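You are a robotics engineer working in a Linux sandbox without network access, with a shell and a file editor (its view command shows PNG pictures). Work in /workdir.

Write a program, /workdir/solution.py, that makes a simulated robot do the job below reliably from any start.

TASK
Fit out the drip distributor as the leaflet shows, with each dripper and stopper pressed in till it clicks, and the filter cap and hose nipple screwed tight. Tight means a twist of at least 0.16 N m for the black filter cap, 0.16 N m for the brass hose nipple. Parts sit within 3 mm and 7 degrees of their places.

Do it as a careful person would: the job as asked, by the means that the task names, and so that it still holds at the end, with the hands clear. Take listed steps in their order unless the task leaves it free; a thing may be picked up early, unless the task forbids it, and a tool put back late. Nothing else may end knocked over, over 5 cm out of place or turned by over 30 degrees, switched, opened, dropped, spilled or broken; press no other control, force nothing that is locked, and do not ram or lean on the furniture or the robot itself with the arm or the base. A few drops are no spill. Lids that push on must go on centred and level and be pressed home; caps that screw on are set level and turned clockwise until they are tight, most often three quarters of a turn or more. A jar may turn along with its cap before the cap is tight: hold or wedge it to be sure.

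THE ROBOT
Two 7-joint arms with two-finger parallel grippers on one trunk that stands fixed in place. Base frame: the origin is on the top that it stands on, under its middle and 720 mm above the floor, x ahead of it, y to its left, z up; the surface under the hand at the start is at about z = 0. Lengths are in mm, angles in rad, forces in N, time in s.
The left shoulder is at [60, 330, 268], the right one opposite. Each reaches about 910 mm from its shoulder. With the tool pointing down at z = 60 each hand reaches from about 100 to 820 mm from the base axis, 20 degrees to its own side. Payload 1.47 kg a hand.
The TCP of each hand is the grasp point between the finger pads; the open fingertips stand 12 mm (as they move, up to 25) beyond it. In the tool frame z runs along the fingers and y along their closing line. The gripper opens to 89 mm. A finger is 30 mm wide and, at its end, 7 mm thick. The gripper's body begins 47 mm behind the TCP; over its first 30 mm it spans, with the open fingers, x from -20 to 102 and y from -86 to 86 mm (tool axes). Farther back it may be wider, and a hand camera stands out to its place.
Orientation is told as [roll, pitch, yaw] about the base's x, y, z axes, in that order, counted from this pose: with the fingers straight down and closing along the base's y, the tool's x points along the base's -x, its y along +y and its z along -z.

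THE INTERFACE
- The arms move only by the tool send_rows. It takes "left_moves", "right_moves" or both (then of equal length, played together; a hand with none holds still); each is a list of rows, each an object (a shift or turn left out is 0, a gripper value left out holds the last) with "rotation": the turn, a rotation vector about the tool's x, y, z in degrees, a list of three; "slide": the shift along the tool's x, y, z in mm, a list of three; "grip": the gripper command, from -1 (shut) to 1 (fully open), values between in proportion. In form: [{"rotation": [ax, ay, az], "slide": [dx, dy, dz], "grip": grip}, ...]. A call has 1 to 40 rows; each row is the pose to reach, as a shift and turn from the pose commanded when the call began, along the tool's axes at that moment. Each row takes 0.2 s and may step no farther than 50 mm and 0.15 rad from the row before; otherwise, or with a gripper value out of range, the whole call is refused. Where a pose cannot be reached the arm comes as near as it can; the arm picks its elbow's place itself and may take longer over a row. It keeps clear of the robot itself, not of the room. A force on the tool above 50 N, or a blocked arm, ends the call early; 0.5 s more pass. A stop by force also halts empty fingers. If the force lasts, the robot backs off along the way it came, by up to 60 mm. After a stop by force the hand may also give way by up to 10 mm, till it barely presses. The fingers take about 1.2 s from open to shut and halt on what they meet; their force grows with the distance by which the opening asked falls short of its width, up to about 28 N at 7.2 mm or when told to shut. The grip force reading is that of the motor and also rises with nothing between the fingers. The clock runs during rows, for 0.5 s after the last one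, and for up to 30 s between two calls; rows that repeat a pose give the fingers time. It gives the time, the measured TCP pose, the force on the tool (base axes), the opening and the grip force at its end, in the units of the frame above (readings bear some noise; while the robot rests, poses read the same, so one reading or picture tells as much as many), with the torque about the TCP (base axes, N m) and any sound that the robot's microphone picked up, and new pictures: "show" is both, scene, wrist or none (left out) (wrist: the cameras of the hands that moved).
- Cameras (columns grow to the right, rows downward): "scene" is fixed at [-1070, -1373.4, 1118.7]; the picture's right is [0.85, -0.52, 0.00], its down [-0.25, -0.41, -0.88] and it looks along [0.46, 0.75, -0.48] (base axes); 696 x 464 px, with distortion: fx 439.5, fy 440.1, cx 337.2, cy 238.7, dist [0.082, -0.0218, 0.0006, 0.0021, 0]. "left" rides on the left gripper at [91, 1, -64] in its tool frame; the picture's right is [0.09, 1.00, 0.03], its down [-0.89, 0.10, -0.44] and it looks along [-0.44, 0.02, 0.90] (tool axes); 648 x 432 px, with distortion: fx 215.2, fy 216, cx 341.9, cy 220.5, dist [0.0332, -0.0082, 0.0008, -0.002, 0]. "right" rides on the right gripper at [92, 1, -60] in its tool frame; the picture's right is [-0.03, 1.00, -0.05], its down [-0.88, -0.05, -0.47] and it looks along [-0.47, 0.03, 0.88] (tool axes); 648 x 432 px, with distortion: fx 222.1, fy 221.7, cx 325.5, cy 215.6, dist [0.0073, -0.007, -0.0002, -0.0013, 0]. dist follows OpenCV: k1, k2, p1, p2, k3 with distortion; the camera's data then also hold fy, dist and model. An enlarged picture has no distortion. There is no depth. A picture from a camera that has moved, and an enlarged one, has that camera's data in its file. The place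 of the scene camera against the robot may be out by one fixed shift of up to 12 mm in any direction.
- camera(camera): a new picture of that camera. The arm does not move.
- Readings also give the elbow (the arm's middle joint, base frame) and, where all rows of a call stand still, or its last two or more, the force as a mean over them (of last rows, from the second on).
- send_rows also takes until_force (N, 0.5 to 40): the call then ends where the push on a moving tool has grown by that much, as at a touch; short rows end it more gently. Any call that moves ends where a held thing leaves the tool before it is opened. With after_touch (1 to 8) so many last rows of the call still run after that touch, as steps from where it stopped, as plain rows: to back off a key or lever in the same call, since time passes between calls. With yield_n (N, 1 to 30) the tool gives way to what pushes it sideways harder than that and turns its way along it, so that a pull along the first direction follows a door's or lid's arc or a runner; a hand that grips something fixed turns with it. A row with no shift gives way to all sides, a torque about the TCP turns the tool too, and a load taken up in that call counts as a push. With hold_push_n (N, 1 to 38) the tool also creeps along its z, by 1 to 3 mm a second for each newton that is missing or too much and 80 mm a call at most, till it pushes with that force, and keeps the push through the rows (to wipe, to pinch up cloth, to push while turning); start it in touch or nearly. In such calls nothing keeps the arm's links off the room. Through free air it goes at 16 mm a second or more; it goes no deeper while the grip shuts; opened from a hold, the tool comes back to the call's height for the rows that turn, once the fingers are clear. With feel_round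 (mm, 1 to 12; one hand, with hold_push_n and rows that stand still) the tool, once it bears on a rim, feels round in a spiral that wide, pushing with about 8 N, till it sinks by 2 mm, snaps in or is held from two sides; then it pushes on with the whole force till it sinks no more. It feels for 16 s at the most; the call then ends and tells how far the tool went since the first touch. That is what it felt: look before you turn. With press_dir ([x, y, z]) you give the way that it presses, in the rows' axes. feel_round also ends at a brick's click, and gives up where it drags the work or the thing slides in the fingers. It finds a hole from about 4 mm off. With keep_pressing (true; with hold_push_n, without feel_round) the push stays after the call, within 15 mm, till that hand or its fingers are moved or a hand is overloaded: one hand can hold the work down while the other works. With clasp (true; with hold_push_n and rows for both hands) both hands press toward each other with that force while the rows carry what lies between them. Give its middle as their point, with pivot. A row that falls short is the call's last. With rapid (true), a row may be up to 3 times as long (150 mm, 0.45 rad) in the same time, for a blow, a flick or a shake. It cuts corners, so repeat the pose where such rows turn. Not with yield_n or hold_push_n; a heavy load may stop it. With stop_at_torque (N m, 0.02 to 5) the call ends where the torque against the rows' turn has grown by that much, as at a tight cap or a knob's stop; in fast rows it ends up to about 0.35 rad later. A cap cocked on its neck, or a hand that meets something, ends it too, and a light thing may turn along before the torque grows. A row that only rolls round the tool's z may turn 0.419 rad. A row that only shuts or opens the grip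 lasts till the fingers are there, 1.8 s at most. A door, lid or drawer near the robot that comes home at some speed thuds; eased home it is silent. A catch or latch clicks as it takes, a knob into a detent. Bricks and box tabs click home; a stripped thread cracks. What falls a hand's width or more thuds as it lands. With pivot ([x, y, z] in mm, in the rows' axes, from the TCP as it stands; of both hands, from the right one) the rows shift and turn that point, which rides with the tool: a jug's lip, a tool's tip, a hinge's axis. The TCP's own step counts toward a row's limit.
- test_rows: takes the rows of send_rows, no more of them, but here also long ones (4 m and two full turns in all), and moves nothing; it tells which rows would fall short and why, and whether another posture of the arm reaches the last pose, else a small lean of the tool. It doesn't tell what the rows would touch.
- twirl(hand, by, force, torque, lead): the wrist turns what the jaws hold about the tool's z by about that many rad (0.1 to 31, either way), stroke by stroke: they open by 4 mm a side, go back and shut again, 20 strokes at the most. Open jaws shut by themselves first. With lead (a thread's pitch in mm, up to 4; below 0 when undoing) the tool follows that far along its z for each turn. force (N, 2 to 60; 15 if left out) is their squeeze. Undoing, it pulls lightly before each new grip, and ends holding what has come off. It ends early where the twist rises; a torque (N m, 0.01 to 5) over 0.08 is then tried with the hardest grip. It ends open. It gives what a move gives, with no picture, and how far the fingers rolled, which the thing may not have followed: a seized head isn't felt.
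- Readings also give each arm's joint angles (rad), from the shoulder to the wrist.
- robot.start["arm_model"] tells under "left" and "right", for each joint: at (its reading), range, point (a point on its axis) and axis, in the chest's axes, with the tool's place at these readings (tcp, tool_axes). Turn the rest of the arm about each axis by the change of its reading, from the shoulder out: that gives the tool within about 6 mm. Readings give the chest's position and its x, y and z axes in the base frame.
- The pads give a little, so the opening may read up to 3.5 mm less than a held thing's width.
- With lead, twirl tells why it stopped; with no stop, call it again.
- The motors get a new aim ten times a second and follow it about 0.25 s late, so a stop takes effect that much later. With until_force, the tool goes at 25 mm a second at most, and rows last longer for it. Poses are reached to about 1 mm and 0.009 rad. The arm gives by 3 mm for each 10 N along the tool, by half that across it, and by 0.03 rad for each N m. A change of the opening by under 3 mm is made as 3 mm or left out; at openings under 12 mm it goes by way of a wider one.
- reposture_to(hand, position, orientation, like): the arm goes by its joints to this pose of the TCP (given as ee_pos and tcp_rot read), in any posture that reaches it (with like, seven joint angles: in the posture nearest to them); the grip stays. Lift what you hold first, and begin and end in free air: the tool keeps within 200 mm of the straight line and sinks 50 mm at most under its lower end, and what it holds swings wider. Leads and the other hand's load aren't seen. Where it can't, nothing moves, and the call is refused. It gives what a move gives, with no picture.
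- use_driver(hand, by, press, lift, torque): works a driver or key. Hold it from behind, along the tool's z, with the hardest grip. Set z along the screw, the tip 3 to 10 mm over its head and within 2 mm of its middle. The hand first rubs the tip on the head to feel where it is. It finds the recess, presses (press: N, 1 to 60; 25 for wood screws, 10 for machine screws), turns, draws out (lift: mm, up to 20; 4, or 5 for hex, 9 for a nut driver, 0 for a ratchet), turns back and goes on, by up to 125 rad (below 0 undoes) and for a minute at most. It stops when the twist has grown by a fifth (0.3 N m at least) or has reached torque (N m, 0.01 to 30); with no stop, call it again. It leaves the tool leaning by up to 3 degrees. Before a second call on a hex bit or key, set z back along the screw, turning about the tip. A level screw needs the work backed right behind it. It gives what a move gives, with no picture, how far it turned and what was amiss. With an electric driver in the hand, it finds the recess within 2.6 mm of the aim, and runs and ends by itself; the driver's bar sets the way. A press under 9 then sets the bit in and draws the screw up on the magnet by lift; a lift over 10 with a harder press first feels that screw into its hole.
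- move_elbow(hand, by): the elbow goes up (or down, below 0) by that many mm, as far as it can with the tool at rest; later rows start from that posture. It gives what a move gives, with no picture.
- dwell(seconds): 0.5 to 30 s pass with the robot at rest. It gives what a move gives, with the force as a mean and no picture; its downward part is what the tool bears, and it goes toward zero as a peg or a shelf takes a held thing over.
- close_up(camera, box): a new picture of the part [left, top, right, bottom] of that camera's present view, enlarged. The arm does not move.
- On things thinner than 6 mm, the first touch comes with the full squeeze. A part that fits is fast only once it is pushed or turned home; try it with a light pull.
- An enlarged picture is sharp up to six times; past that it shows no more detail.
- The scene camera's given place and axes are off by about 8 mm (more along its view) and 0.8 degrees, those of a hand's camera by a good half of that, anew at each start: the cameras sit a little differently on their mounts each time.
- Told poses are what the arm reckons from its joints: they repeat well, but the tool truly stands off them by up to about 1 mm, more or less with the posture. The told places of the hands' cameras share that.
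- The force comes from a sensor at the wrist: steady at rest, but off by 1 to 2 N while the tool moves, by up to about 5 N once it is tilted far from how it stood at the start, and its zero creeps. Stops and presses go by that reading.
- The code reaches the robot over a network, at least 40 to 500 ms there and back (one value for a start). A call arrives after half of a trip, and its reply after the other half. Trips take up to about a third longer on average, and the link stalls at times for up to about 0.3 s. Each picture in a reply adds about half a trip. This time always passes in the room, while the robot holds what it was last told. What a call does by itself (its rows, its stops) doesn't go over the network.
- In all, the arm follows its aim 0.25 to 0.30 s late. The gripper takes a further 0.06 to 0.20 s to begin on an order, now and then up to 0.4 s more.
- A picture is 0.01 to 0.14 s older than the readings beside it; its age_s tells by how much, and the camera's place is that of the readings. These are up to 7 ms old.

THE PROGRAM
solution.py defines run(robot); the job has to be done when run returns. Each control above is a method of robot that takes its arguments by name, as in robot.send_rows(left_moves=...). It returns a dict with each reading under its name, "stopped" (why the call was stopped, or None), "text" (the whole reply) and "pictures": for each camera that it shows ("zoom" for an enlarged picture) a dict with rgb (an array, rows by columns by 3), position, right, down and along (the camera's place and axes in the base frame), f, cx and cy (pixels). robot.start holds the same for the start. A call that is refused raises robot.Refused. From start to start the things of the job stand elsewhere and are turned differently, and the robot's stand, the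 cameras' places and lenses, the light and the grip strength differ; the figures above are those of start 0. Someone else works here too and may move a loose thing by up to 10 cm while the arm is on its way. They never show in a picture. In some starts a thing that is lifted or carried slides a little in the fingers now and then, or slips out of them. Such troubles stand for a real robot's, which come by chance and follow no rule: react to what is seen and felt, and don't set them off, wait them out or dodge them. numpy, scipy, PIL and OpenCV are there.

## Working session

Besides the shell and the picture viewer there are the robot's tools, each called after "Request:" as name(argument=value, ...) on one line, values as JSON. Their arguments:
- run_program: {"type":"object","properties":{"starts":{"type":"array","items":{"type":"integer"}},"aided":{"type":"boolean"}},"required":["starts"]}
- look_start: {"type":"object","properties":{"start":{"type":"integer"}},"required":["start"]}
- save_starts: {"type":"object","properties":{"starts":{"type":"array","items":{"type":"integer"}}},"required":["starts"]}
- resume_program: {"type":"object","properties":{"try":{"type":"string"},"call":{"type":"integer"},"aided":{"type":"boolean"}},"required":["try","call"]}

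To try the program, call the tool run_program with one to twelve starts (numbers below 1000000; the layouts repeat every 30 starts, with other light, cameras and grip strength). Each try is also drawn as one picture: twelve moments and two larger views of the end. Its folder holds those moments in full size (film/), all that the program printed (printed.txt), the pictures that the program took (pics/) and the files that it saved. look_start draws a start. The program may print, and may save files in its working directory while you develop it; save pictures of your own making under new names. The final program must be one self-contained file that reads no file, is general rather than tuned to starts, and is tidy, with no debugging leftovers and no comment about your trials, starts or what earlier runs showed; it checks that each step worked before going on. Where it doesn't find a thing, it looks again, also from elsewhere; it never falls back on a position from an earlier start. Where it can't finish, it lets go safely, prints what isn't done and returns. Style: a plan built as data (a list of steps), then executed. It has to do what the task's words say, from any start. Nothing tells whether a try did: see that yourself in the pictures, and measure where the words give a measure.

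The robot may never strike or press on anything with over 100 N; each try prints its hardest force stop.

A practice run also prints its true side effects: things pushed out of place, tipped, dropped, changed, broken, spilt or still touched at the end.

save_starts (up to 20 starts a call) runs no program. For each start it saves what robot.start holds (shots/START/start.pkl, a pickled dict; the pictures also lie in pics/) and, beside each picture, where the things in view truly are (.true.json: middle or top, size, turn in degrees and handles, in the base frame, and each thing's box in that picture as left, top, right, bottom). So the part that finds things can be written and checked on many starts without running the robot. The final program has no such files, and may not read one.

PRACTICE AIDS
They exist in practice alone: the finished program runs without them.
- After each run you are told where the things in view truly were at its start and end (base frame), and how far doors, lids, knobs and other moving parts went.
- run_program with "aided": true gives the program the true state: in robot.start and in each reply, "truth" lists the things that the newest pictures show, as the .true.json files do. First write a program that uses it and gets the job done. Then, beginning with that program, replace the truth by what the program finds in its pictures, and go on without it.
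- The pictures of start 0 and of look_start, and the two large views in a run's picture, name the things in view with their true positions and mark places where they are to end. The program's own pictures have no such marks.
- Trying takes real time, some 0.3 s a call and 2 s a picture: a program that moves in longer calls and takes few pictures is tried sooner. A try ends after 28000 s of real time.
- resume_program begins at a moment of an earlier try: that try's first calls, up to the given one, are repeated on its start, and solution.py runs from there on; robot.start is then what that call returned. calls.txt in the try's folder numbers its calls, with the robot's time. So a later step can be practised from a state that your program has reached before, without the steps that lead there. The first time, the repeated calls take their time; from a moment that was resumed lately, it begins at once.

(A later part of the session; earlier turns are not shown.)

```bash
cd /workdir && wc -l src/*.py && cat src/00_head.py src/10_kin.py
```

```text
    98 src/00_head.py
   170 src/10_kin.py
    80 src/20_cam.py
   172 src/25_fit.py
   228 src/27_shape.py
   106 src/30_map.py
    86 src/35_room.py
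   152 src/40_parts.py
   335 src/50_arm.py
   137 src/60_survey.py
    61 src/65_find.py
   182 src/70_grasp.py
   266 src/80_handle.py
   217 src/90_fitter.py
  2290 total
"""Fit out the drip distributor as its leaflet shows.

Lengths are in mm, forces in N.  Poses are 4x4 matrices in the base frame.  The plan
(PLAN, at the end of the file) is a list of steps that the Fitter carries out in order.
"""
import itertools
from contextlib import suppress
from dataclasses import dataclass, field, replace

import cv2
import numpy as np
from scipy import ndimage
from scipy.linalg import block_diag
from scipy.optimize import least_squares
from scipy.spatial import cKDTree
from scipy.spatial.transform import Rotation


class Trouble(Exception):
    """An action did not work; the step it belongs to may be tried again."""


class NoWay(Trouble):
    """An arm does not get to where it should."""


class Failure(Exception):
    """A step cannot be done."""


# ---------------------------------------------------------------- geometry

UP = np.array([0.0, 0.0, 1.0])


def norm(v):
    return np.linalg.norm(v, axis=-1)


def unit(v):
    return v / np.maximum(norm(v), 1e-9)[..., None]


def pose(rotation=np.eye(3), position=(0.0, 0.0, 0.0)):
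    result = np.eye(4)
    result[:3, :3], result[:3, 3] = rotation, position
    return result


def shifted(frame, by):
    return pose(frame[:3, :3], frame[:3, 3] + by)


def to_base(frame, points):
    return points @ frame[:3, :3].T + frame[:3, 3]


def to_local(frame, points):
    return (points - frame[:3, 3]) @ frame[:3, :3]


def turn(vector):
    return Rotation.from_rotvec(vector).as_matrix()


def direction(heading, elevation=0.0):
    """Unit vector for a compass heading and an elevation, both in degrees."""
    h, e = np.radians([heading, elevation])
    return np.array([np.cos(h) * np.cos(e), np.sin(h) * np.cos(e), np.sin(e)])


def heading_of(vector):
    return float(np.degrees(np.arctan2(vector[1], vector[0])))


def elevation_of(vector):
    return float(np.degrees(np.arctan2(vector[2], norm(vector[:2]))))


def attitude(heading, lean=0.0):
    """Tool axes with the camera's side toward `heading`; a positive lean raises the camera."""
    return turn(UP * np.radians(heading)) @ turn([0, -np.radians(lean), 0]) @ np.diag([1.0, -1, -1])


def rolled(frame, angle):
    return frame @ pose(turn(UP * np.radians(angle)))


def roll_between(frame, other):
    return heading_of(other[:3, 0] @ frame[:3, :3])


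def frame_along(axis, position):
    """A frame with z along `axis` and a level x."""
    x = direction(heading_of(axis) + 90)
    return pose(np.column_stack([x, np.cross(axis, x), axis]), position)


# ---------------------------------------------------------------- the robot's shape

FULL_OPENING = 88.8
FINGER_HALF_WIDTH = 15.0
MAST = np.array([[0, 0, 25, 52], [40, 0, 85, 38], [-50, 0, 85, 42], [-130, 0, 850, 85]]
                + [[15 - 0.27 * h, 0, 100 + h, 26] for h in range(0, 700, 40)], float)


def fingertip(opening):
    """How far the fingertips stand beyond the TCP; they swing on links of 55 mm."""
    return np.sqrt(55.0 ** 2 - (opening / 2 - 8.9) ** 2) - 30.0


def hand_boxes(opening, camera):
    """The hand as boxes (low corner, high corner) in tool axes, for the half with y >= 0."""
    y, tip, (cx, _, cz) = opening / 2, fingertip(opening), camera
    return np.array([
        [[-15, y, tip - 42], [15, y + 6.5, tip]],
        [[-9, y, tip - 45], [9, y + 13, tip - 8]],
        [[-15, y, -47], [15, y + 15, tip - 40]],
        [[-8, y, -50], [8, y + 30, tip - 48]],
        [[-8, y, -70], [8, y + 48, tip - 60]],
        [[-24, 0, -80], [33, 52, -46]],
        [[-38, 0, -180], [38, 54, -80]],
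        [[-58, 0, -120], [-30, 19, -78]],
        [[30, 0, -128], [cx, 12, cz - 25]],
        [[cx - 22, 0, cz - 40], [cx + 10, 25, cz - 2]],
        [[cx, 0, cz - 40], [cx + 20, 25, cz - 14]],
        [[-42, 0, -290], [42, 42, -180]]])


def box_points(boxes, spacing, faces):
    """Points that lie on so many faces of a box, for boxes and their mirror images in y."""
    points = []
    for low, high in boxes:
        grid = np.array(list(itertools.product(*(
            np.linspace(a, b, int((b - a) / spacing) + 2) for a, b in zip(low, high)))))
        points.append(grid[((grid == low) | (grid == high)).sum(axis=1) >= faces])
    return np.vstack(points + [half * [1, -1, 1] for half in points])


def hand_balls(opening, camera):
    """The hand as balls (x, y, z, radius) in tool axes."""
    y, tip, (cx, cy, cz) = opening / 2, fingertip(opening), camera
    half = [[0, y + 4, tip - 14, 19], [0, y + 6, tip - 38, 18], [0, y + 30, tip - 66, 18],
            [4, 22, -78, 38], [0, 18, -122, 42]]
    rest = [[-40, 0, -99, 29], [cx, cy, cz - 20, 30], [55, 0, -112, 15],
            [0, 0, -165, 44], [0, 0, -205, 44], [0, 0, -248, 46]]
    return np.array(half + [[x, -y, z, r] for x, y, z, r in half] + rest, float)


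def ball_gap(a, b):
    """Least gap between two sets of balls, for each posture in a batch."""
    p, q = a[..., :3], np.swapaxes(b[..., :3], -1, -2)
    apart = np.sqrt(np.abs((p * p).sum(-1, keepdims=True) + (q * q).sum(-2, keepdims=True) - 2 * p @ q))
    return (apart - a[..., :, None, 3] - b[..., None, :, 3]).min(axis=(-1, -2))


class Chain:
    """Kinematics of one arm, for batches of postures."""

    def __init__(self, start, side):
        model = start["arm_model"][side]
        chest = pose(np.array(start["chest axes"]).T, start["chest position"])
        self.zero = np.array(model["at"])
        self.low, self.high = np.array(model["range"]).T
        self.points = to_base(chest, np.array(model["point"]))
        self.axes = unit(np.array(model["axis"]) @ chest[:3, :3].T)
        self.tool = chest @ pose(np.array(model["tool_axes"]).T, model["tcp"])
        self.cross = np.cross(np.eye(3), self.axes[:, None])
        self.column = np.array([[*self.points[0, :2], z, 58 if z < 160 else 54] for z in range(20, 270, 40)])
        self.upright_seeds, self.swung_seeds = self._seeds(0.2), self._seeds(1.5)

    def _seeds(self, swing):
        """Random postures with the elbow swung aside by no more than that, and their index."""
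        seeds = np.random.default_rng(0).uniform([-2.4, -1.3, -swing, 0.6, -2.9, -1.5, 0],
                                                 [2.4, 1.5, swing, 3.1, 2.9, 2.9, 0], (40000, 7))
        keys = [self._key(self.forward(some)[0]) for some in np.split(seeds, 20)]
        return seeds, cKDTree(np.vstack(keys))

    @staticmethod
    def _key(tools):
        return np.hstack([tools[:, :3, 3] / 200 - 1.2 * tools[:, :3, 2], tools[:, :3, 2]])

    def forward(self, postures):
        """Tool poses, joint points and joint axes."""
        angles = (np.atleast_2d(postures) - self.zero)[..., None, None]
        rotation, shift, points, axes = np.eye(3)[None], np.zeros((len(angles), 3)), [], []
        for i, cross in enumerate(self.cross):
            points.append(rotation @ self.points[i] + shift)
            rotation = rotation @ (np.eye(3) + np.sin(angles[:, i]) * cross
                                   + (1 - np.cos(angles[:, i])) * (cross @ cross))
            shift = points[-1] - rotation @ self.points[i]
            axes.append(rotation @ self.axes[i])
        motion = np.tile(np.eye(4), (len(angles), 1, 1))
        motion[:, :3, :3], motion[:, :3, 3] = rotation, shift
        return motion @ self.tool, np.stack(points, 1), np.stack(axes, 1)

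    def follow(self, tools, postures, rounds=10, settle=0):
        """Postures near the given ones that reach the tool poses, and which of them do."""
        postures = np.array(postures, float)
        for step in range(rounds):
            now, points, axes = self.forward(postures)
            twist = np.cross(now[:, :3, :3], tools[:, :3, :3], axis=1).sum(axis=2) / 2
            error = np.hstack([(tools[:, :3, 3] - now[:, :3, 3]) / 300, twist])
            lever = now[:, None, :3, 3] - points
            jac_t = np.concatenate([np.cross(axes, lever) / 300, axes], axis=2)
            jac = jac_t.transpose(0, 2, 1)
            pull = np.zeros_like(postures)
            if step < settle:
                pull = np.clip(postures, self.low + 0.4, self.high - 0.4) - postures
                pull[:, 2] = np.clip(-0.2 * postures[:, 2], -0.07, 0.07)
            wanted = error[..., None] - jac @ pull[..., None]
            move = (jac_t @ np.linalg.solve(jac @ jac_t + 1e-3 * np.eye(6), wanted))[..., 0] + pull
            postures += move / np.maximum(1, np.abs(move).max(axis=1, keepdims=True) / 0.5)
        facing = (now[:, :3, :3] * tools[:, :3, :3]).sum(axis=(1, 2)) > 2.9
        return postures, (norm(error) < 2e-3) & facing & (self.slack(postures) > 0.1)

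    def solve(self, tools):
        """Distinct postures for a batch of tool poses, with the index of the pose of each."""
        postures, index = self._solve(tools, *self.upright_seeds)
        hard = np.setdiff1d(np.arange(len(tools)), index[self.slack(postures) > 0.35])
        if not len(hard):
            return postures, index
        more, which = self._solve(tools[hard], *self.swung_seeds)
        return np.vstack([postures, more]), np.concatenate([index, hard[which]])

    def _solve(self, tools, seeds, tree, tries=5):
        nearest = tree.query(self._key(tools), tries)[1].ravel()
        index = np.repeat(np.arange(len(tools)), tries)
        postures, tools = seeds[nearest], tools[index]
        now, _, axes = self.forward(postures)
        have, want = now[:, :3, 0], tools[:, :3, 0]
        postures[:, 6] = np.arctan2((np.cross(have, want) * axes[:, 6]).sum(1), (have * want).sum(1))
        postures, _ = self.follow(tools, postures, rounds=5)
        postures = (postures + np.pi) % (2 * np.pi) - np.pi
        postures, good = self.follow(tools, postures, rounds=12, settle=8)
        postures, index = postures[good], index[good]
        first = np.unique(np.column_stack([index, np.round(postures[:, 4:] / 1.5)]), axis=0,
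                          return_index=True)[1]
        return postures[first], index[first]

    def slack(self, postures):
        return np.minimum(postures - self.low, self.high - postures).min(axis=-1)

    def strain(self, postures):
        """How awkward postures are: near a joint's end, stretched, twisted or wrist in line."""
        return (6 * np.maximum(0, 0.45 - self.slack(postures)) + np.abs(postures[:, 2])
                + 6 * np.maximum(0, 1.0 - postures[:, 3])
                + 4 * np.maximum(0, 0.4 - np.abs(postures[:, 5])))

    def balls(self, postures, hand):
        """Balls round the upper arm, the forearm with the wrist, and the hand."""
        tools, points, axes = self.forward(postures)
        shoulder, top, elbow, wrist = (points[:, i] for i in (1, 2, 3, 5))
        root = wrist + axes[:, 4] * ((elbow - wrist) * axes[:, 4]).sum(1, keepdims=True)
        motor = shoulder + 85 * axes[:, 1]
        upper = [(shoulder + 40 * axes[:, 1], 50)]
        upper += [(motor + t * (top - motor), 50) for t in np.linspace(0, 1, 6)]
        upper += [(elbow + side * axes[:, 3], 52) for side in (-50, 50)]
        fore = [(root + t * (wrist - root), 46) for t in np.linspace(0, 0.87, 8)]
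        fore += [(wrist + side * axes[:, 5], 38) for side in (-38, 0, 38)]

        def stack(balls):
            return np.stack([np.column_stack([c, np.full(len(c), r)]) for c, r in balls], axis=1)

        held = [(tools[:, :3, :3] @ ball[:3] + tools[:, :3, 3], ball[3]) for ball in hand]
        return stack(upper), stack(fore), stack(held)
```

```bash
cd /workdir && cat src/50_arm.py
```

```text
# ---------------------------------------------------------------- moving an arm

class Arm:
    """One arm with its hand and camera; `readings` are shared with the other arm."""

    def __init__(self, robot, side, readings, room):
        self.robot, self.side, self.readings, self.room = robot, side, readings, room
        self.chain = Chain(robot.start, side)
        self.mount = Mount()
        self.lens = View(robot.start["pictures"][side], self.mount)
        self.mount.told = np.linalg.inv(self.tool) @ self.lens.told
        self.other = None
        self.rest = self.posture
        self.base = self.chain.points[0] * [1, 1, 0]
        self.outward = np.sign(self.base[1])
        self.load = np.zeros((0, 4))
        self.heard = ""
        self.barred = []  # tool poses that the robot would not take
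        self.random = np.random.default_rng(1)

    def read(self, name):
        return np.array(self.readings[f"{self.side}_{name}"], float)

    @property
    def tool(self):
        rotation = Rotation.from_euler("xyz", self.read("tcp_rot")).as_matrix()
        return pose(rotation @ attitude(180), self.read("ee_pos"))

    @property
    def posture(self):
        return self.read("joint angles")

    @property
    def opening(self):
        return float(self.read("width"))

    @property
    def clicked(self):
        """Whether something has snapped in, and has not popped out again since."""
        return max(self.heard.rfind("snap"), self.heard.rfind("click")) > self.heard.rfind("pop")

    @property
    def camera(self):
        """The camera's pose in tool axes."""
        return self.mount.told @ self.mount.correction

    def call(self, control, **arguments):
        try:
            reply = getattr(self.robot, control)(**arguments)
        except self.robot.Refused as refusal:
            raise Trouble(f"{control} was refused: {refusal}") from refusal
        self.readings.update(reply)
        self.heard += str(reply.get("heard", ""))
        return reply

    # pictures

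    def _view(self, picture):
        upper, fore, _ = self.balls(self.posture)
        return View(picture, self.mount, self.opening,
                    np.vstack([self.neighbours(), self.chain.column, upper[0], fore[0], self.room.fitted]))

    def settled(self):
        self.call("dwell", seconds=0.5)
        return self

    def look(self):
        return self._view(self.call("camera", camera=self.side)["pictures"][self.side])

    def close_up(self, point, span):
        """An enlarged picture that shows about `span` mm from top to bottom round a point."""
        self.lens.told = self.tool @ self.mount.told
        share = np.clip(span * self.lens.pixels_per_mm(point) / self.lens.size[1], 1 / 6, 0.9)
        half = self.lens.size * share / 2
        middle = np.clip(self.lens.project(point), half, self.lens.size - half)
        box = [int(round(v)) for v in (*(middle - half), *(middle + half))]
        return self._view(self.call("close_up", camera=self.side, box=box)["pictures"]["zoom"])

    # straight moves

    def send(self, rows, **options):
        return self.call("send_rows", **{f"{self.side}_moves": rows}, **options)

    def rows_to(self, target, step):
        way = np.linalg.inv(self.tool) @ target
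        slide, spin = way[:3, 3], Rotation.from_matrix(way[:3, :3]).as_rotvec(degrees=True)
        count = int(np.clip(np.ceil(max(norm(slide) / step, norm(spin) / 7)), 1, 40))
        return [{"slide": (slide * t).tolist(), "rotation": (spin * t).tolist()}
                for t in np.arange(1, count + 1) / count]

    def reaches(self, target):
        """Whether the robot knows a posture for a tool pose that it holds to be clear of itself."""
        rows = {f"{self.side}_moves": self.rows_to(target, 50)[-1:]}
        return "no clear posture" not in self.call("test_rows", **rows)["text"]

    def move(self, target, step=25.0, within=2.0):
        """A straight move through free air."""
        for _ in range(3):
            stopped = self.send(self.rows_to(target, step))["stopped"]
            off = norm(self.tool[:3, 3] - target[:3, 3])
            if stopped or off < within:
                break
        if stopped and "near the" not in stopped:
            raise Trouble(f"the {self.side} hand was stopped: {stopped}")
        if stopped or off > 5:
            raise NoWay(f"the {self.side} hand fell short")

    def rise(self, by, step=10.0):
        self.move(shifted(self.tool, UP * by), step)

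    def feel(self, target, force, step=4.0):
        """A straight move that ends at a touch; tells whether there was one."""
        return bool(self.send(self.rows_to(target, step), until_force=force)["stopped"])

    def push_down(self, force, rows, slant=0.0, **options):
        way = unit(slant - UP)
        self.send([{}] * rows, hold_push_n=-force * way[2], press_dir=(way @ self.tool[:3, :3]).tolist(),
                  **options)

    def push_for_click(self, forces):
        """Bear down with growing force until there is a click.

        The arm also gives sideways under load, so each push is slanted to undo the last side force."""
        slant = np.zeros(3)
        for force in forces:
            if not self.clicked:
                self.push_down(force, 8, slant)
                slant[:2] += np.clip(0.5 * self.read("contact_force")[:2] / force, -0.25, 0.25)

    def wriggle_down(self, force, axis_point):
        """Bear down while twisting to and fro about an upright axis, until the tool sinks no more."""
        for _ in range(8):
            before = self.tool
            down = -before[2, :3]
            self.send([{"rotation": (down * angle).tolist()} for angle in (8, 0, -8, 0) * 3],
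                      hold_push_n=force, press_dir=down.tolist(), pivot=to_local(before, axis_point).tolist())
            if before[2, 3] - self.tool[2, 3] < 1:
                break

    def roll(self, angle, step, advance=0.0, **options):
        """Turn about the tool's z by so many degrees, in steps; tells why that was stopped."""
        count = int(abs(angle) / step) + 1
        return self.send([{"rotation": [0, 0, angle * t], "slide": [0, 0, advance * t]}
                          for t in np.arange(1, count + 1) / count], **options)["stopped"] or ""

    def grip(self, opening):
        return self.send([{"grip": float(np.clip(2 * opening / FULL_OPENING - 1, -1, 1))}])

    # moves by the joints

    def balls(self, postures, opening=None):
        hand = hand_balls(self.opening if opening is None else opening, self.camera[:3, 3])
        return self.chain.balls(postures, np.vstack([hand, self.load]))

    def neighbours(self, parked=False, margin=0.0):
        """Balls round the mast and the other arm, as it stands or once it is parked."""
        other = self.other.balls(self.other.rest if parked else self.other.posture)
        other = np.vstack([self.other.chain.column] + [balls[0] for balls in other])
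        return np.vstack([MAST, other + [0, 0, 0, margin]])

    def clearance(self, postures, opening=None, with_hand=True, parked=False):
        """The least gap to the robot itself and to the room, for each posture."""
        upper, fore, hand = self.balls(postures, opening)
        outer = np.concatenate([fore[:, 5:], hand], axis=1)
        return np.min([ball_gap(np.concatenate([upper, fore, hand], 1), self.neighbours(parked, 35)) - 5,
                       ball_gap(outer, self.chain.column), ball_gap(outer, upper[:, :5]) + 10,
                       self.room.ball_gap(np.concatenate([upper, fore] + [hand] * with_hand, 1))],
                      axis=0)

    def free_stroke(self):
        """Where a roll of the hand about its z may begin from here, and how long it may be."""
        angles = np.arange(-120, 121, 10)
        postures = self.posture - np.radians(angles)[:, None] * np.eye(7)[6]
        tools = np.array([rolled(self.tool, angle) for angle in angles])
        bulk = box_points(hand_boxes(self.opening, self.camera[:3, 3])[3:], 15, 1)
        gaps = np.min([self.clearance(postures, with_hand=False), 60 * self.chain.slack(postures),
                       self.room.headroom(self.room.margined, tools, bulk)], axis=0)
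        for length in (120, 60, 40):
            gap, _, first = max((min(40, gaps[(angles >= first) & (angles <= first + length)].min()),
                                 -abs(first + length / 2), first) for first in range(-length, 1, 10))
            if gap > 4:
                return first, length
        raise NoWay(f"the {self.side} hand has no room to roll")

    def postures_for(self, tools, margin=10.0, **options):
        """Clear postures for a list of tool poses, with the index of the pose of each."""
        if not len(tools):
            return np.zeros((0, 7)), np.zeros(0, int)
        postures, index = self.chain.solve(np.array(tools))
        clear = self.clearance(postures, **options) > margin if len(index) else []
        return postures[clear], index[clear]

    def _passable(self, start, end, margin):
        count = int(np.abs(end - start) @ [25, 25, 15, 20, 10, 10, 4]) + 3
        postures = np.linspace(start, end, count)
        return all(self.clearance(part).min() >= margin for part in (postures[1::5], postures))

    def _shortened(self, way, margin):
        kept = [0]
        while kept[-1] < len(way) - 1:
            here = kept[-1]
            kept.append(next(i for i in range(len(way) - 1, here, -1)
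                             if i == here + 1 or self._passable(way[here], way[i], margin)))
        return [way[i] for i in kept]

    def _way_out(self, posture):
        """Postures that lead from a tight place into the open, with ever more room."""
        way, gaps = [posture], [self.clearance(posture)[0]]
        while gaps[-1] < 60 and len(way) < 25:
            steps = way[-1] + 0.1 * unit(self.random.normal(size=(150, 7)))
            steps = np.clip(steps, self.chain.low + 0.1, self.chain.high - 0.1)
            room = self.clearance(steps)
            if room.max() < gaps[-1] + 0.2:
                break
            way.append(steps[room.argmax()])
            gaps.append(room.max())
        return way[:-1:3] + way[-1:]

    def _raised(self, posture):
        tool = self.chain.forward(posture)[0][0]
        tools = np.array([shifted(tool, UP * rise) for rise in (0, 50, 120, 240)])
        postures, good = self.chain.follow(tools, np.tile(posture, (len(tools), 1)))
        return [posture] + list(postures[1:][good[1:]])

    def _explore(self, start, goal, margin):
        """A way found by growing two random trees toward each other."""
        trees = [[[end] + [above] * (above is not end) for above in self._raised(end)
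                  if above is end or self._passable(end, above, margin)] for end in (start, goal)]
        low = np.maximum(np.minimum(start, goal) - 0.9, self.chain.low + 0.1)
        high = np.minimum(np.maximum(start, goal) + 0.9, self.chain.high - 0.1)
        for attempt in range(1000):
            tree, other = trees[attempt % 2], trees[1 - attempt % 2]
            aim = self.random.uniform(low, high)
            if attempt % 6 < 4:  # mostly aim at postures that carry the wrist high
                aim[1:4] = self.random.uniform([-1.1, -0.2, 1.2], [0.0, 0.2, 2.4])
            branch = min(tree, key=lambda way: norm(way[-1] - aim))
            stride = self.random.uniform(0.4, 2.0)
            tip = branch[-1] + (aim - branch[-1]) * min(1.0, stride / norm(aim - branch[-1]))
            if self._passable(branch[-1], tip, margin):
                tree.append(branch + [tip])
                rest = min(other, key=lambda way: norm(way[-1] - tip))
                if self._passable(tip, rest[-1], margin):
                    way = tree[-1] + rest[::-1]
                    return way[::-1] if attempt % 2 else way
        raise NoWay(f"no free way for the {self.side} arm")

    def _way(self, start, goal, margin):
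        """Postures to pass, in straight lines of the joints, from a start to a goal."""
        margin = min(margin, self.clearance(np.array([start, goal])).min() - 2)
        pairs = itertools.product(enumerate(self._raised(start)), enumerate(self._raised(goal)))
        for (_, first), (_, last) in sorted(pairs, key=lambda pair: pair[0][0] + pair[1][0]):
            way = [start, first, last, goal]
            if all(self._passable(way[i], way[i + 1], margin) for i in (1, 0, 2)):
                return self._shortened(way, margin)
        return self._shortened(self._explore(start, goal, margin), margin)

    def _wide_way(self, start, goal, margin):
        out, back = self._way_out(start), self._way_out(goal)[::-1]
        return out[:-1] + self._way(out[-1], back[0], margin) + back[1:]

    def _hop(self, start, end):
        """One move by the joints; in halves where the tool would swing wide or it is refused."""
        tools = self.chain.forward(np.linspace(start, end, 15))[0]
        track = tools[:, :3, 3]
        swing = norm(track - np.linspace(track[0], track[-1], 15)).max()
        if swing < 130 and track[:, 2].min() > min(track[0, 2], track[-1, 2]) - 25:
            angles = Rotation.from_matrix(tools[-1, :3, :3] @ attitude(180)).as_euler("xyz")
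            try:
                reply = self.call("reposture_to", hand=self.side, position=track[-1].tolist(),
                                  orientation=angles.tolist(), like=end.tolist())
            except Trouble:
                if np.abs(end - start).max() < 0.3:
                    return self.move(tools[-1], 15)
            else:
                if reply["stopped"]:
                    raise Trouble(f"the {self.side} arm was stopped: {reply['stopped']}")
                return None
        self._hop(start, (start + end) / 2)
        return self._hop((start + end) / 2, end)

    def travel(self, goal):
        """Go to a posture; where the robot balks at the short way, by one that keeps farther off."""
        attempts = [(self._way, 14), (self._wide_way, 35), (self._wide_way, 20), (self._wide_way, 8)]
        while np.abs(goal - self.posture).max() > 0.02:
            planner, margin = attempts.pop(0)
            try:
                way = planner(self.posture, goal, margin)
                for start, end in zip(way, way[1:]):
                    self._hop(start, end)
                return
            except NoWay:
                if not attempts:
                    raise

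    def travel_to_any(self, tools):
        """Go to one of several tool poses: the earlier in the list and the handier, the better."""
        postures, index = self.postures_for(tools, 16)
        if not len(index):
            raise NoWay(f"the {self.side} arm has no clear posture there")
        cost = index / 2 + self.chain.strain(postures) + np.abs(postures - self.posture).max(axis=1) / 2
        self.travel(postures[cost.argmin()])

    def looking(self, eye, heading, slant=0.0):
        """The tool pose that puts the camera at `eye`, looking down but for a slant."""
        along = self.camera[:3, 2]
        rotation = attitude(heading, np.degrees(np.arctan2(-along[0], along[2])) - slant)
        return pose(rotation, eye - rotation @ self.camera[:3, 3])

    def viewpoint(self, point, eye, earlier=()):
        """The cost and the posture for an open view of a point, from as near to `eye` as may be."""
        best = np.inf, None
        for aside, rise in ((0, 0), (0, 80), (60, 0), (60, 120), (130, 40), (130, 180), (220, 120)):
            detour = aside / 50 + rise / 100
            eyes = [eye + UP * rise + aside * direction(h) for h in range(0, 360, 45 if aside else 360)]
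            eyes = [e for e in eyes if all(norm(unit(e - point) - unit(o - point)) > 0.25 for o in earlier)]
            if detour + 0.8 > best[0] or not eyes:
                continue
            tools = np.array([self.looking(e, heading, slant) for e in eyes
                              for heading in range(0, 360, 30) for slant in (0, 20)])
            seen_at = unit((np.linalg.inv(tools @ self.camera) @ [*point, 1])[:, :3])
            tools = tools[(seen_at[:, 2] > 0.78) & (seen_at[:, 1] < 0.36)]
            postures, index = self.postures_for(tools, 14, opening=FULL_OPENING, parked=True)
            if len(index):
                upper, fore, hand = self.balls(postures, FULL_OPENING)
                ray = np.linspace((tools[index] @ self.camera)[:, :, 3], [*point, 22], 12, axis=1)
                fixed = np.vstack([self.neighbours(parked=True), self.chain.column])
                gap = np.minimum(ball_gap(ray[:, 2:], np.concatenate([upper, fore, hand[:, :10]], 1)),
                                 ball_gap(ray[:, :-1], fixed))
                cost = (detour + self.chain.strain(postures) + np.maximum(0, -gap) / 3
                        + 0.7 * np.abs(postures - self.posture).max(axis=1))
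                if cost.min() < best[0]:
                    best = cost.min(), postures[cost.argmin()]
        return best
```

```bash
cd /workdir && cat src/70_grasp.py
```

```text
# ---------------------------------------------------------------- choosing grasps

HOVER = 55.0
ROLLS = np.array([pose(turn(UP * angle)) for angle in np.radians(range(0, 360, 15))])
TAKING = ((16, 0.0), (10, 0.5), (6, 1.5))  # how far the jaws open beyond the part, and at what cost
LEAVING = ((9, 0.0), (5, 1.0))


@dataclass
class Grasps:
    """Poses of the tool in a part's axes, each with a cost, that all close to one width."""
    width: float
    tools: np.ndarray
    costs: np.ndarray


@dataclass
class Stance:
    """How a hand holds a part at some place, with the arm's posture while it hovers over it."""
    cost: float
    arm: Arm = None
    tool: np.ndarray = None
    width: float = 0.0
    opening: float = 0.0
    posture: np.ndarray = None
    body: Body = None
    direct: bool = True


NO_STANCE = Stance(np.inf)


def side_grasps(kind, scale, leans):
    """Grasps across the part's waist; `leans` are those of the tool once the part is upright."""
    low, high, radius = np.array(kind.waist) * scale
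    line, tip, found = np.arange(low, high, 0.5)[:, None] * UP, fingertip(2 * radius), []
    for lean, across, deep in itertools.product(leans, range(-15, 16, 3), (0.5, 2, 3.5, 5, 7, 10, 14)):
        rotation = attitude(0, lean)
        tool = pose(rotation, UP * (high - 6) - rotation @ [across, 0, tip - deep])
        x, _, z = to_local(tool, line).T
        touch = 0.5 * np.sum((np.abs(x) < 14) & (z < tip - 2))
        if touch >= 3.5:
            cannot_lay_it_flat = abs(lean) > 140
            found.append((tool, 20 / touch + abs(lean) / 100 + abs(across) / 30 + 4 * cannot_lay_it_flat))
    return Grasps(2 * radius, *map(np.array, zip(*found)))


def skew_grasps(kind, scale, skew):
    """Grasps that close at a slant to the part's axis, for one whose sides are out of reach."""
    vertices, closing, found = np.vstack(kind.pieces) * scale, direction(90, skew), []
    ends = vertices[np.argsort(vertices @ closing)[[0, -1]]] * [0, 1, 1]
    width = (ends[1] - ends[0]) @ closing
    slippery = 3 * np.arccos(min(1.0, width / norm(ends[1] - ends[0])))
    for side, lean, across, deep in itertools.product((0, 180), range(10, 360, 20), (-8, -4, 0, 4, 8), (2, 4.5)):
        rotation = turn([np.radians(skew), 0, 0]) @ attitude(side, lean)
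        x, y, z = (ends @ rotation).T
        if np.ptp(x) / 2 + abs(across) < 13:
            origin = [x.mean() - across, y.mean(), z.max() + deep - fingertip(width)]
            found.append((pose(rotation, rotation @ origin), 3 + slippery + 3 / deep + abs(across) / 15))
    return Grasps(width, *map(np.array, zip(*found)))


def crowding(arm, body, tools, width, plays):
    """For each tool pose at a part: how tight it is for the hand, and the best opening."""
    room, camera = arm.room, arm.camera[:3, 3]
    others = ~room.around(body, 13)
    costs, openings = np.full(len(tools), np.inf), np.zeros(len(tools))
    corners = box_points(hand_boxes(width + plays[-1][0], camera), 999, 3)
    left = np.flatnonzero(tools[:, 2, 2] < -0.25)
    left = left[room.headroom(room.solid, tools[left], corners) > 0.8]
    bulk = box_points(hand_boxes(width + plays[0][0], camera)[3:], 15, 1)
    spare = room.headroom(room.margined * others, tools[left], bulk)
    left, spare = left[spare > 5], spare[spare > 5]
    for play, price in plays:
        boxes = hand_boxes(width + play, camera)[:3]
        boxes[:, 0, 1], boxes[0, 1, 2] = width / 2, fingertip(width)
        solid, loose = (room.headroom(heights, tools[left], box_points(boxes, 3, 2))
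                        for heights in (room.solid, room.loose * others))
        cost = (price + np.where(solid > 0.8, np.maximum(0, 2 - solid), np.inf)
                + np.where(loose < 0, 1.5 - loose / 10, 0) + np.maximum(0, 20 - spare) / 15)
        better = cost < costs[left]
        costs[left[better]], openings[left[better]] = cost[better], width + play
    for tool in room.missed:
        alike = (tools[:, :3, 1] @ tool[:3, 1]) ** 6 * (1 + (tools[:, :3, 2] @ tool[:3, 2] > 0.95))
        costs += 1.5 * alike * (norm(tools[:, :3, 3] - tool[:3, 3]) < 35)
    for tool in arm.barred:
        alike = (tools[:, :3, :3] * tool[:3, :3]).sum(axis=(1, 2)) * (norm(tools[:, :3, 3] - tool[:3, 3]) < 30)
        costs += np.where(alike > 2.97, np.inf, 0.7 * (alike > 2.8))
    return costs + 2 * np.abs(tools[:, 2, 1]), openings


def reached(arm, tools, costs, width):
    """Of the tool poses that an arm gets to: the index, the whole cost and the posture over it."""
    free = np.argsort(costs)[:np.isfinite(costs).sum()]
    _, samples, groups = np.unique(np.round(tools[free, :3, :2] * 50).astype(int).reshape(-1, 6),
                                   axis=0, return_index=True, return_inverse=True)
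    options = {"opening": width + 10, "with_hand": False, "parked": True}
    postures, index = arm.postures_for(tools[free[samples]], 5, **options)
    if not len(index):
        return
    hovers, good = arm.chain.follow(pose(position=UP * HOVER) @ tools[free[samples[index]]], postures)
    gap = np.minimum(arm.clearance(postures, **options), arm.clearance(hovers, **options))
    effort = (np.maximum(arm.chain.strain(postures), arm.chain.strain(hovers))
              + np.maximum(0, 25 - gap) / 12 + 0.15 * np.abs(hovers - arm.posture).max(axis=1))
    for i in np.flatnonzero(good & (gap > 5)):
        for j in free[groups.ravel() == index[i]]:
            yield j, costs[j] + effort[i], hovers[i]


def stances(arm, body, grasps, plays):
    """The best stance at a part for each grasp that has one, by the grasp's index."""
    frame, best = frame_along(body.axis, body.frame[:3, 3]), {}
    tools = (frame @ ROLLS @ grasps.tools[:, None]).reshape(-1, 4, 4)
    costs, openings = crowding(arm, body, tools, grasps.width, plays)
    for i, cost, posture in reached(arm, tools, costs, grasps.width):
        if cost < best.get(i // len(ROLLS), NO_STANCE).cost:
            best[i // len(ROLLS)] = Stance(cost, arm, tools[i], grasps.width, openings[i], posture, body)
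    return best


def offers_for(arms, goal, grasps):
    """For each arm, those grasps with which it can put a part at a goal, with that cost added."""
    for arm in arms:
        leaving = stances(arm, goal, grasps, LEAVING)
        if leaving:
            costs = grasps.costs[list(leaving)] + [stance.cost for stance in leaving.values()]
            yield arm, Grasps(grasps.width, grasps.tools[list(leaving)], costs)


def best_stance(offers, body, plays=TAKING):
    """The cheapest stance at a part, from pairs of an arm and its grasps."""
    return min((replace(stance, cost=stance.cost + grasps.costs[i]) for arm, grasps in offers
                for i, stance in stances(arm, body, grasps, plays).items()),
               key=lambda stance: stance.cost, default=NO_STANCE)


def ways_into_the_open(room, part):
    """Costs and straight ways along the table on which a part gets more room round it."""
    level = part.bottom - room.table
    fixed = (room.solid[::2, ::2] > level + 5) | room.stands | (room.grid[..., 0] < min(-10, part.middle[0] - 10))
    passage = distance_to(fixed, MAP_STEP)
    space = distance_to(fixed | (room.loose > level + 12) & ~room.around(part, 10), MAP_STEP)
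    lengths = np.arange(15, 161, 5)
    for way in map(direction, range(0, 360, 4)):
        track = part.middle + lengths[:, None] * way
        gaps = map_at(space, track)
        costs = np.abs(lengths - 35) / 40 + np.maximum(0, 32 - gaps) / 3 + np.cumsum(gaps < 8) / 10
        costs[(np.minimum.accumulate(map_at(passage, track)) < 6) | (gaps < 15)] = np.inf
        if np.isfinite(costs.min()):
            yield costs.min(), way * lengths[costs.argmin()]


def poses_behind(part, way):
    """Poses of shut fingers from which they push a part along a way, each with a cost."""
    middle, rear, bottom = part.middle, (part.vertices @ way).min() - 3, part.bottom
    across = np.cross(UP, way)
    for side, lean, tip in itertools.product(range(0, 360, 90), range(-40, 41, 20), (0, -0.3, 0.3)):
        rotation = attitude(heading_of(way) + side, lean) @ turn([tip, 0, 0])
        ends = slab((-15, 15), (-6.5, 6.5), fingertip(0)) @ rotation.T
        position = middle - ends.mean(axis=0)
        position += way * (rear - ((position + ends) @ way).max())
        position[2] = bottom - ends[:, 2].min()
        for height, aside in itertools.product((4, 8, 11), (0, -4, 4)):
            yield (pose(rotation, position + height * UP + aside * across),
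                   height / 5 + abs(aside) / 5 + abs(lean) / 40 + (side % 180 == 0))


def best_shove(arms, part):
    """The cheapest stance from which to push a part into the open; its body is where that ends."""
    room, best = arms[0].room, NO_STANCE
    ways = sorted(ways_into_the_open(room, part), key=lambda way: way[0])
    for (price, way), arm in itertools.product(ways[:12] + ways[12::4], arms):
        if price + 2 < best.cost:
            tools, prices = map(np.array, zip(*poses_behind(part, unit(way))))
            track = np.array([pose(position=shift) @ tools for shift in np.linspace(0, way, 6)])
            costs = crowding(arm, part, track.reshape(-1, 4, 4), 0, ((0, 0.0),))[0].reshape(6, -1)
            for i, cost, posture in reached(arm, tools, price + prices + costs.max(axis=0), 0):
                if cost < best.cost:
                    best = Stance(cost, arm, tools[i], posture=posture, body=part.moved_to(part.middle + way))
    return best
```

```bash
cd /workdir && cat src/80_handle.py
```

```text
# ---------------------------------------------------------------- taking and placing parts

FITTING_LEANS = (-45, -37, -30, -15, 0, 15, 30, 40, 50, 57, 65)
TURNING_LEANS = range(-165, 181, 15)
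SKEWS = (18, 35, 55, 72, 88)


@dataclass
class Hold:
    """A part in a hand; `part` is given in the tool's axes."""
    arm: Arm
    kind: Kind
    part: Body
    width: float
    tilt: float

    @property
    def body(self):
        return replace(self.part, frame=self.arm.tool @ self.part.frame)

    @property
    def offers(self):
        return [(self.arm, Grasps(self.width, np.linalg.inv(self.part.frame)[None], np.zeros(1)))]

    @property
    def square(self):
        return abs(self.part.axis[1]) < 0.15

    def measure(self, beyond=0.0):
        """See how the part sits, and note it if it has moved beyond so far; gives how far it sank."""
        tool, body = self.arm.tool, self.body
        slides = (0, *np.arange(10, np.ptp(self.kind.waist[:2]) - 9, 5))
        variants = [body.changed(np.array([0, 0, -slide, *(tool[:3, 1] * pitch * (1 + slide / 20)), 0]))
                    for slide in slides for pitch in range(-21, 22, 6)]
        view = self.arm.close_up(body.middle, 30 + self.kind.head - self.kind.foot)
        seen = sighted(self.kind, view, body, (1.2, 0.5, 0.15, 0.4, 3, 0.4, 0), 9, variants)
        if seen and abs(to_local(tool, seen.middle)[1]) < 2 and norm(seen.vertices - body.vertices).max() > beyond:
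            self.part = replace(seen, frame=np.linalg.inv(tool) @ seen.frame)
        return body.middle[2] - self.body.middle[2]

    def tool_for(self, goal):
        """The tool pose, turned least from the present one, that stands the part at a goal."""
        rotation = turn(np.cross(self.body.axis, UP)) @ self.arm.tool[:3, :3]
        return pose(rotation, goal.frame[:3, 3] - rotation @ self.part.frame[:3, 3])


def stands_in(part, goal, proud):
    off = part.middle - goal.middle
    return part.axis[2] > 0.97 and norm(off[:2]) < 4 and off[2] < proud + 2


class Handler:
    """Brings loose parts to their seats, laying them down in between if they lie awkwardly."""

    def __init__(self, bench):
        self.bench, self.room, self.finder = bench, bench.room, Finder(bench)
        self.scale, self.hold = bench.distributor.scale, None

    def choose(self, kind, part, offers, detour):
        """The stance for taking a part: fit for its seat, unless a detour is much the cheaper."""
        best = best_stance(offers, part)
        for skew in (0, *SKEWS):
            if best.cost > detour + (5.5 if skew else 2.5):
                grasps = (skew_grasps(kind, self.scale, skew) if skew
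                          else side_grasps(kind, self.scale, TURNING_LEANS))
                other = best_stance([(arm, grasps) for arm in self.bench.arms], part)
                if other.cost + detour < best.cost:
                    best = replace(other, cost=other.cost + detour, direct=False)
        return best

    def approach(self, choice, *arguments):
        """Hover over the best stance that a choice gives and the robot agrees to; else None."""
        for _ in range(25):
            stance = choice(*arguments)
            if stance.arm is None:
                break
            arm = self.bench.use(stance.arm)
            if self.hold is None and abs(arm.opening - stance.opening) > 1.5:
                arm.grip(stance.opening)
            arm.barred.append(stance.tool)
            if arm.reaches(stance.tool) and arm.reaches(shifted(stance.tool, UP * HOVER)):
                arm.travel(stance.posture)
                arm.barred.pop()
                return stance
        return None

    def take(self, kind, stance):
        arm, part = stance.arm, stance.body
        self.room.missed.append(stance.tool)
        arm.move(shifted(stance.tool, UP * 45))
        view = arm.close_up(part.middle, 45 + kind.head - kind.foot)
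        seen = sighted(kind, view, part, (2, 2, 0.1, 0, 0, 4, 0), 8, level=True,
                       screened=self.room.screened(view, part.middle))
        if seen is None or norm(seen.middle - part.middle) > 7 or stands_out(kind, seen, view) < kind.contrast / 3:
            raise Trouble(f"the {kind.name} is no longer where it was")
        target = seen.frame @ np.linalg.inv(part.frame) @ stance.tool
        arm.move(shifted(target, UP * 34))
        if arm.feel(target, 5):
            if arm.tool[2, 3] - target[2, 3] > 2.5:
                raise Trouble(f"the fingers met something on their way to the {kind.name}")
            arm.rise(0.5)
        arm.grip(0)
        arm.rise(HOVER)
        if arm.opening < 3:
            raise Trouble(f"the fingers missed the {kind.name}")
        held = replace(seen, frame=np.linalg.inv(target) @ seen.frame)
        self.hold = Hold(arm, kind, held, stance.width, elevation_of(seen.axis))
        arm.load = np.array([[*held.point(UP * z), kind.waist[2]] for z in (kind.foot + 6, kind.head - 6)])
        self.room.missed.pop()
        self.room.mark(part, present=False)

    def pick_up(self, kind, stance):
        """Take a part; tells whether it is held in a way that is fit for its seat."""
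        self.take(kind, stance)
        as_planned = 0.83 < stance.arm.opening / stance.width < 1.1
        if self.hold.square and as_planned and self.hold.measure(beyond=4) > 8:
            self.set_down()
            raise Trouble(f"the {kind.name} slid in the fingers")
        return stance.direct and as_planned

    def shove(self, kind, part):
        """Push a part that cannot be taken where it lies into the open, with shut fingers."""
        stance = self.approach(best_shove, self.bench.arms, part)
        if stance is None:
            raise Trouble(f"neither hand gets at the {kind.name}")
        arm = stance.arm
        self.room.missed.append(stance.tool)
        arm.move(shifted(stance.tool, UP * 40))
        if arm.feel(stance.tool, 4):
            arm.rise(1)
        arm.feel(shifted(arm.tool, stance.body.middle - part.middle), 6)
        arm.rise(HOVER)
        self.finder.expect(kind, part.middle)
        self.finder.expect(kind, stance.body.middle)

    def let_go(self, opening):
        arm, self.hold = self.hold.arm, None
        arm.load = np.zeros((0, 4))
        arm.grip(opening)

    def clear_spots(self, *near):
        """Free places on the table, well apart, the handiest first."""
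        room, grid = self.room, self.room.grid[::6, ::6] + UP * self.room.table
        free = distance_to((room.margined > 5) | room.stands, MAP_STEP)[::6, ::6]
        cost = (sum(norm(grid - point) for point in near) / 150 + np.maximum(0, 60 - free) / 8
                + sum(np.maximum(0, 220 - norm(grid - arm.base)) for arm in self.bench.arms) / 25)
        cost[(free < 24) | (np.abs(grid[..., 0] - 290) > 200)] = np.inf
        while np.isfinite(cost.min()):
            spot = grid.reshape(-1, 3)[cost.argmin()]
            yield cost.min(), spot.astype(float)
            cost[norm(grid - spot) < 70] = np.inf

    def resting_place(self, offers):
        """The stance for leaving the held part a little over a free place."""
        hold, best = self.hold, NO_STANCE
        for lift, tilt in itertools.product((2, 12), dict.fromkeys((hold.kind.tilts[0], 0, hold.tilt))):
            spots = self.clear_spots(hold.body.middle, self.bench.distributor.frame[:3, 3])
            headings = range(0, 360, 360 if tilt == 90 else 45)
            for (price, spot), heading in itertools.product(itertools.islice(spots, 9), headings):
                if price / 2 + 4.8 < best.cost:
                    body = hold.kind.placed(spot, direction(heading, tilt), self.scale)
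                    stance = best_stance(hold.offers, resting(body, spot[2] + lift), LEAVING)
                    body, cost = resting(body, spot[2]), price / 2 + stance.cost
                    if cost + 3.5 < best.cost:
                        cost += min(20, best_stance(offers, body).cost)
                        best = replace(stance, cost=cost) if cost < best.cost else best
            if best.arm:
                break
        return best

    def lay_down(self, offers):
        """Put the held part on a free place, turned so that it can be taken for its seat."""
        kind, stance = self.hold.kind, self.approach(self.resting_place, offers)
        if stance is None:
            raise Trouble(f"there is no place to lay the {kind.name} down")
        arm, place = stance.arm, resting(stance.body, self.room.table)
        arm.move(shifted(stance.tool, UP * 20))
        arm.feel(shifted(stance.tool, place.middle - stance.body.middle - UP * 4), 3, 2.5)
        self.let_go(arm.opening + 9)
        self.room.mark(place, present=True)
        self.finder.expect(kind, place.middle)
        arm.rise(HOVER)

    def set_down(self):
        """Lower the held part onto whatever is below it, and leave it there."""
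        arm = self.hold.arm
        arm.feel(shifted(arm.tool, UP * (self.room.table - arm.tool[2, 3])), 3, 2.5)
        self.let_go(arm.opening + 9)
        arm.rise(HOVER)

    def put_aside(self):
        """Let go safely of a part that is still held: on a free place, else straight below."""
        if self.hold:
            with suppress(Trouble):
                self.lay_down([])
        if self.hold:
            self.set_down()

    def seat_as_seen(self, seat, goal):
        """The goal, moved to where the carrying hand's camera sees the seat's bore."""
        bore = replace(self.bench.distributor, pieces=(seat.rim(seat.bore),))
        view = self.hold.arm.close_up(bore.middle, 40 + 2 * seat.wall)
        hidden = hand_mask(view, view.opening).astype(np.uint8)
        fill_hull(hidden, view.project(self.hold.body.vertices))
        seen = refine(bore, [(view, -blurred(brightness(view), 1.0), hidden > 0)], (1, 1, 0.7, 0, 0, 0, 0))
        change = seen.middle - bore.middle
        return goal.moved_to(goal.middle + change * (seen.match > 0.5 and norm(change) < 3.5))

    def set_in(self, seat, stance, proud):
        """Lower the held part into its seat, until it stands no more than `proud` too high."""
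        hold, arm, goal = self.hold, stance.arm, stance.body
        clear = 4 - hold.kind.foot * self.scale
        aside = -22 * unit(stance.tool[:3, 0] * [1, 1, 0]) * (stance.tool[2, 0] > 0.2)
        arm.move(shifted(stance.tool, UP * max(40, clear + 12) + aside))
        hold.measure()
        target = hold.tool_for(self.seat_as_seen(seat, goal))
        arm.move(shifted(target, UP * max(30, clear)))
        if arm.feel(shifted(target, UP * clear), 5):
            raise Trouble("the hand met something over the seat")
        arm.move(shifted(target, UP * clear), within=0.3)
        self.bench.listen()
        arm.feel(shifted(target, -UP * 4), 4, 2)
        if arm.tool[2, 3] - target[2, 3] > clear - 7.5:
            arm.push_down(9, 2, feel_round=4)
        if arm.tool[2, 3] - target[2, 3] > proud or arm.opening < 3:
            raise Trouble(f"the {hold.kind.name} did not go into its seat")

    def regain(self):
        """After a mishap: hands up and clear, and see whether the part is still held."""
        for arm in self.bench.arms:
            if arm.tool[2, 3] < self.room.table + 125:
                with suppress(Trouble):
                    arm.rise(min(HOVER, self.room.table + 125 - arm.tool[2, 3]))
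        if self.hold and self.hold.arm.settled().opening < 3:
            self.finder.expect(self.hold.kind, resting(self.hold.body, self.room.table).middle)
            self.let_go(FULL_OPENING)

    def bring(self, kind, seat, goal, proud):
        """Find a part and stand it in its seat; a hand still holds it, unless it was found there."""
        grasps, detour, tries, misses = side_grasps(kind, self.scale, FITTING_LEANS), 3.0, 0, 0
        for _ in range(20):
            offers, part = list(offers_for(self.bench.arms, goal, grasps)), None
            try:
                if self.hold is None:
                    part, misses = self.finder.find(kind), misses + 1
                    if stands_in(part, goal, proud):
                        return None
                    stance = misses % 4 and self.approach(self.choose, kind, part, offers, detour)
                    if not stance:
                        self.shove(kind, part)
                        continue
                    tries = 2 if self.pick_up(kind, stance) else 0
                    part, misses = None, 0
                tries -= 1
                stance = tries >= 0 and self.approach(best_stance, self.hold.offers, goal, LEAVING)
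                if stance:
                    return self.set_in(seat, stance, proud)
                self.lay_down(offers)
                detour *= 1.6
            except Trouble:
                if part:
                    self.finder.expect(kind, part.middle)
                self.regain()
        raise Failure(f"the {kind.name} could not be brought to its seat")
```

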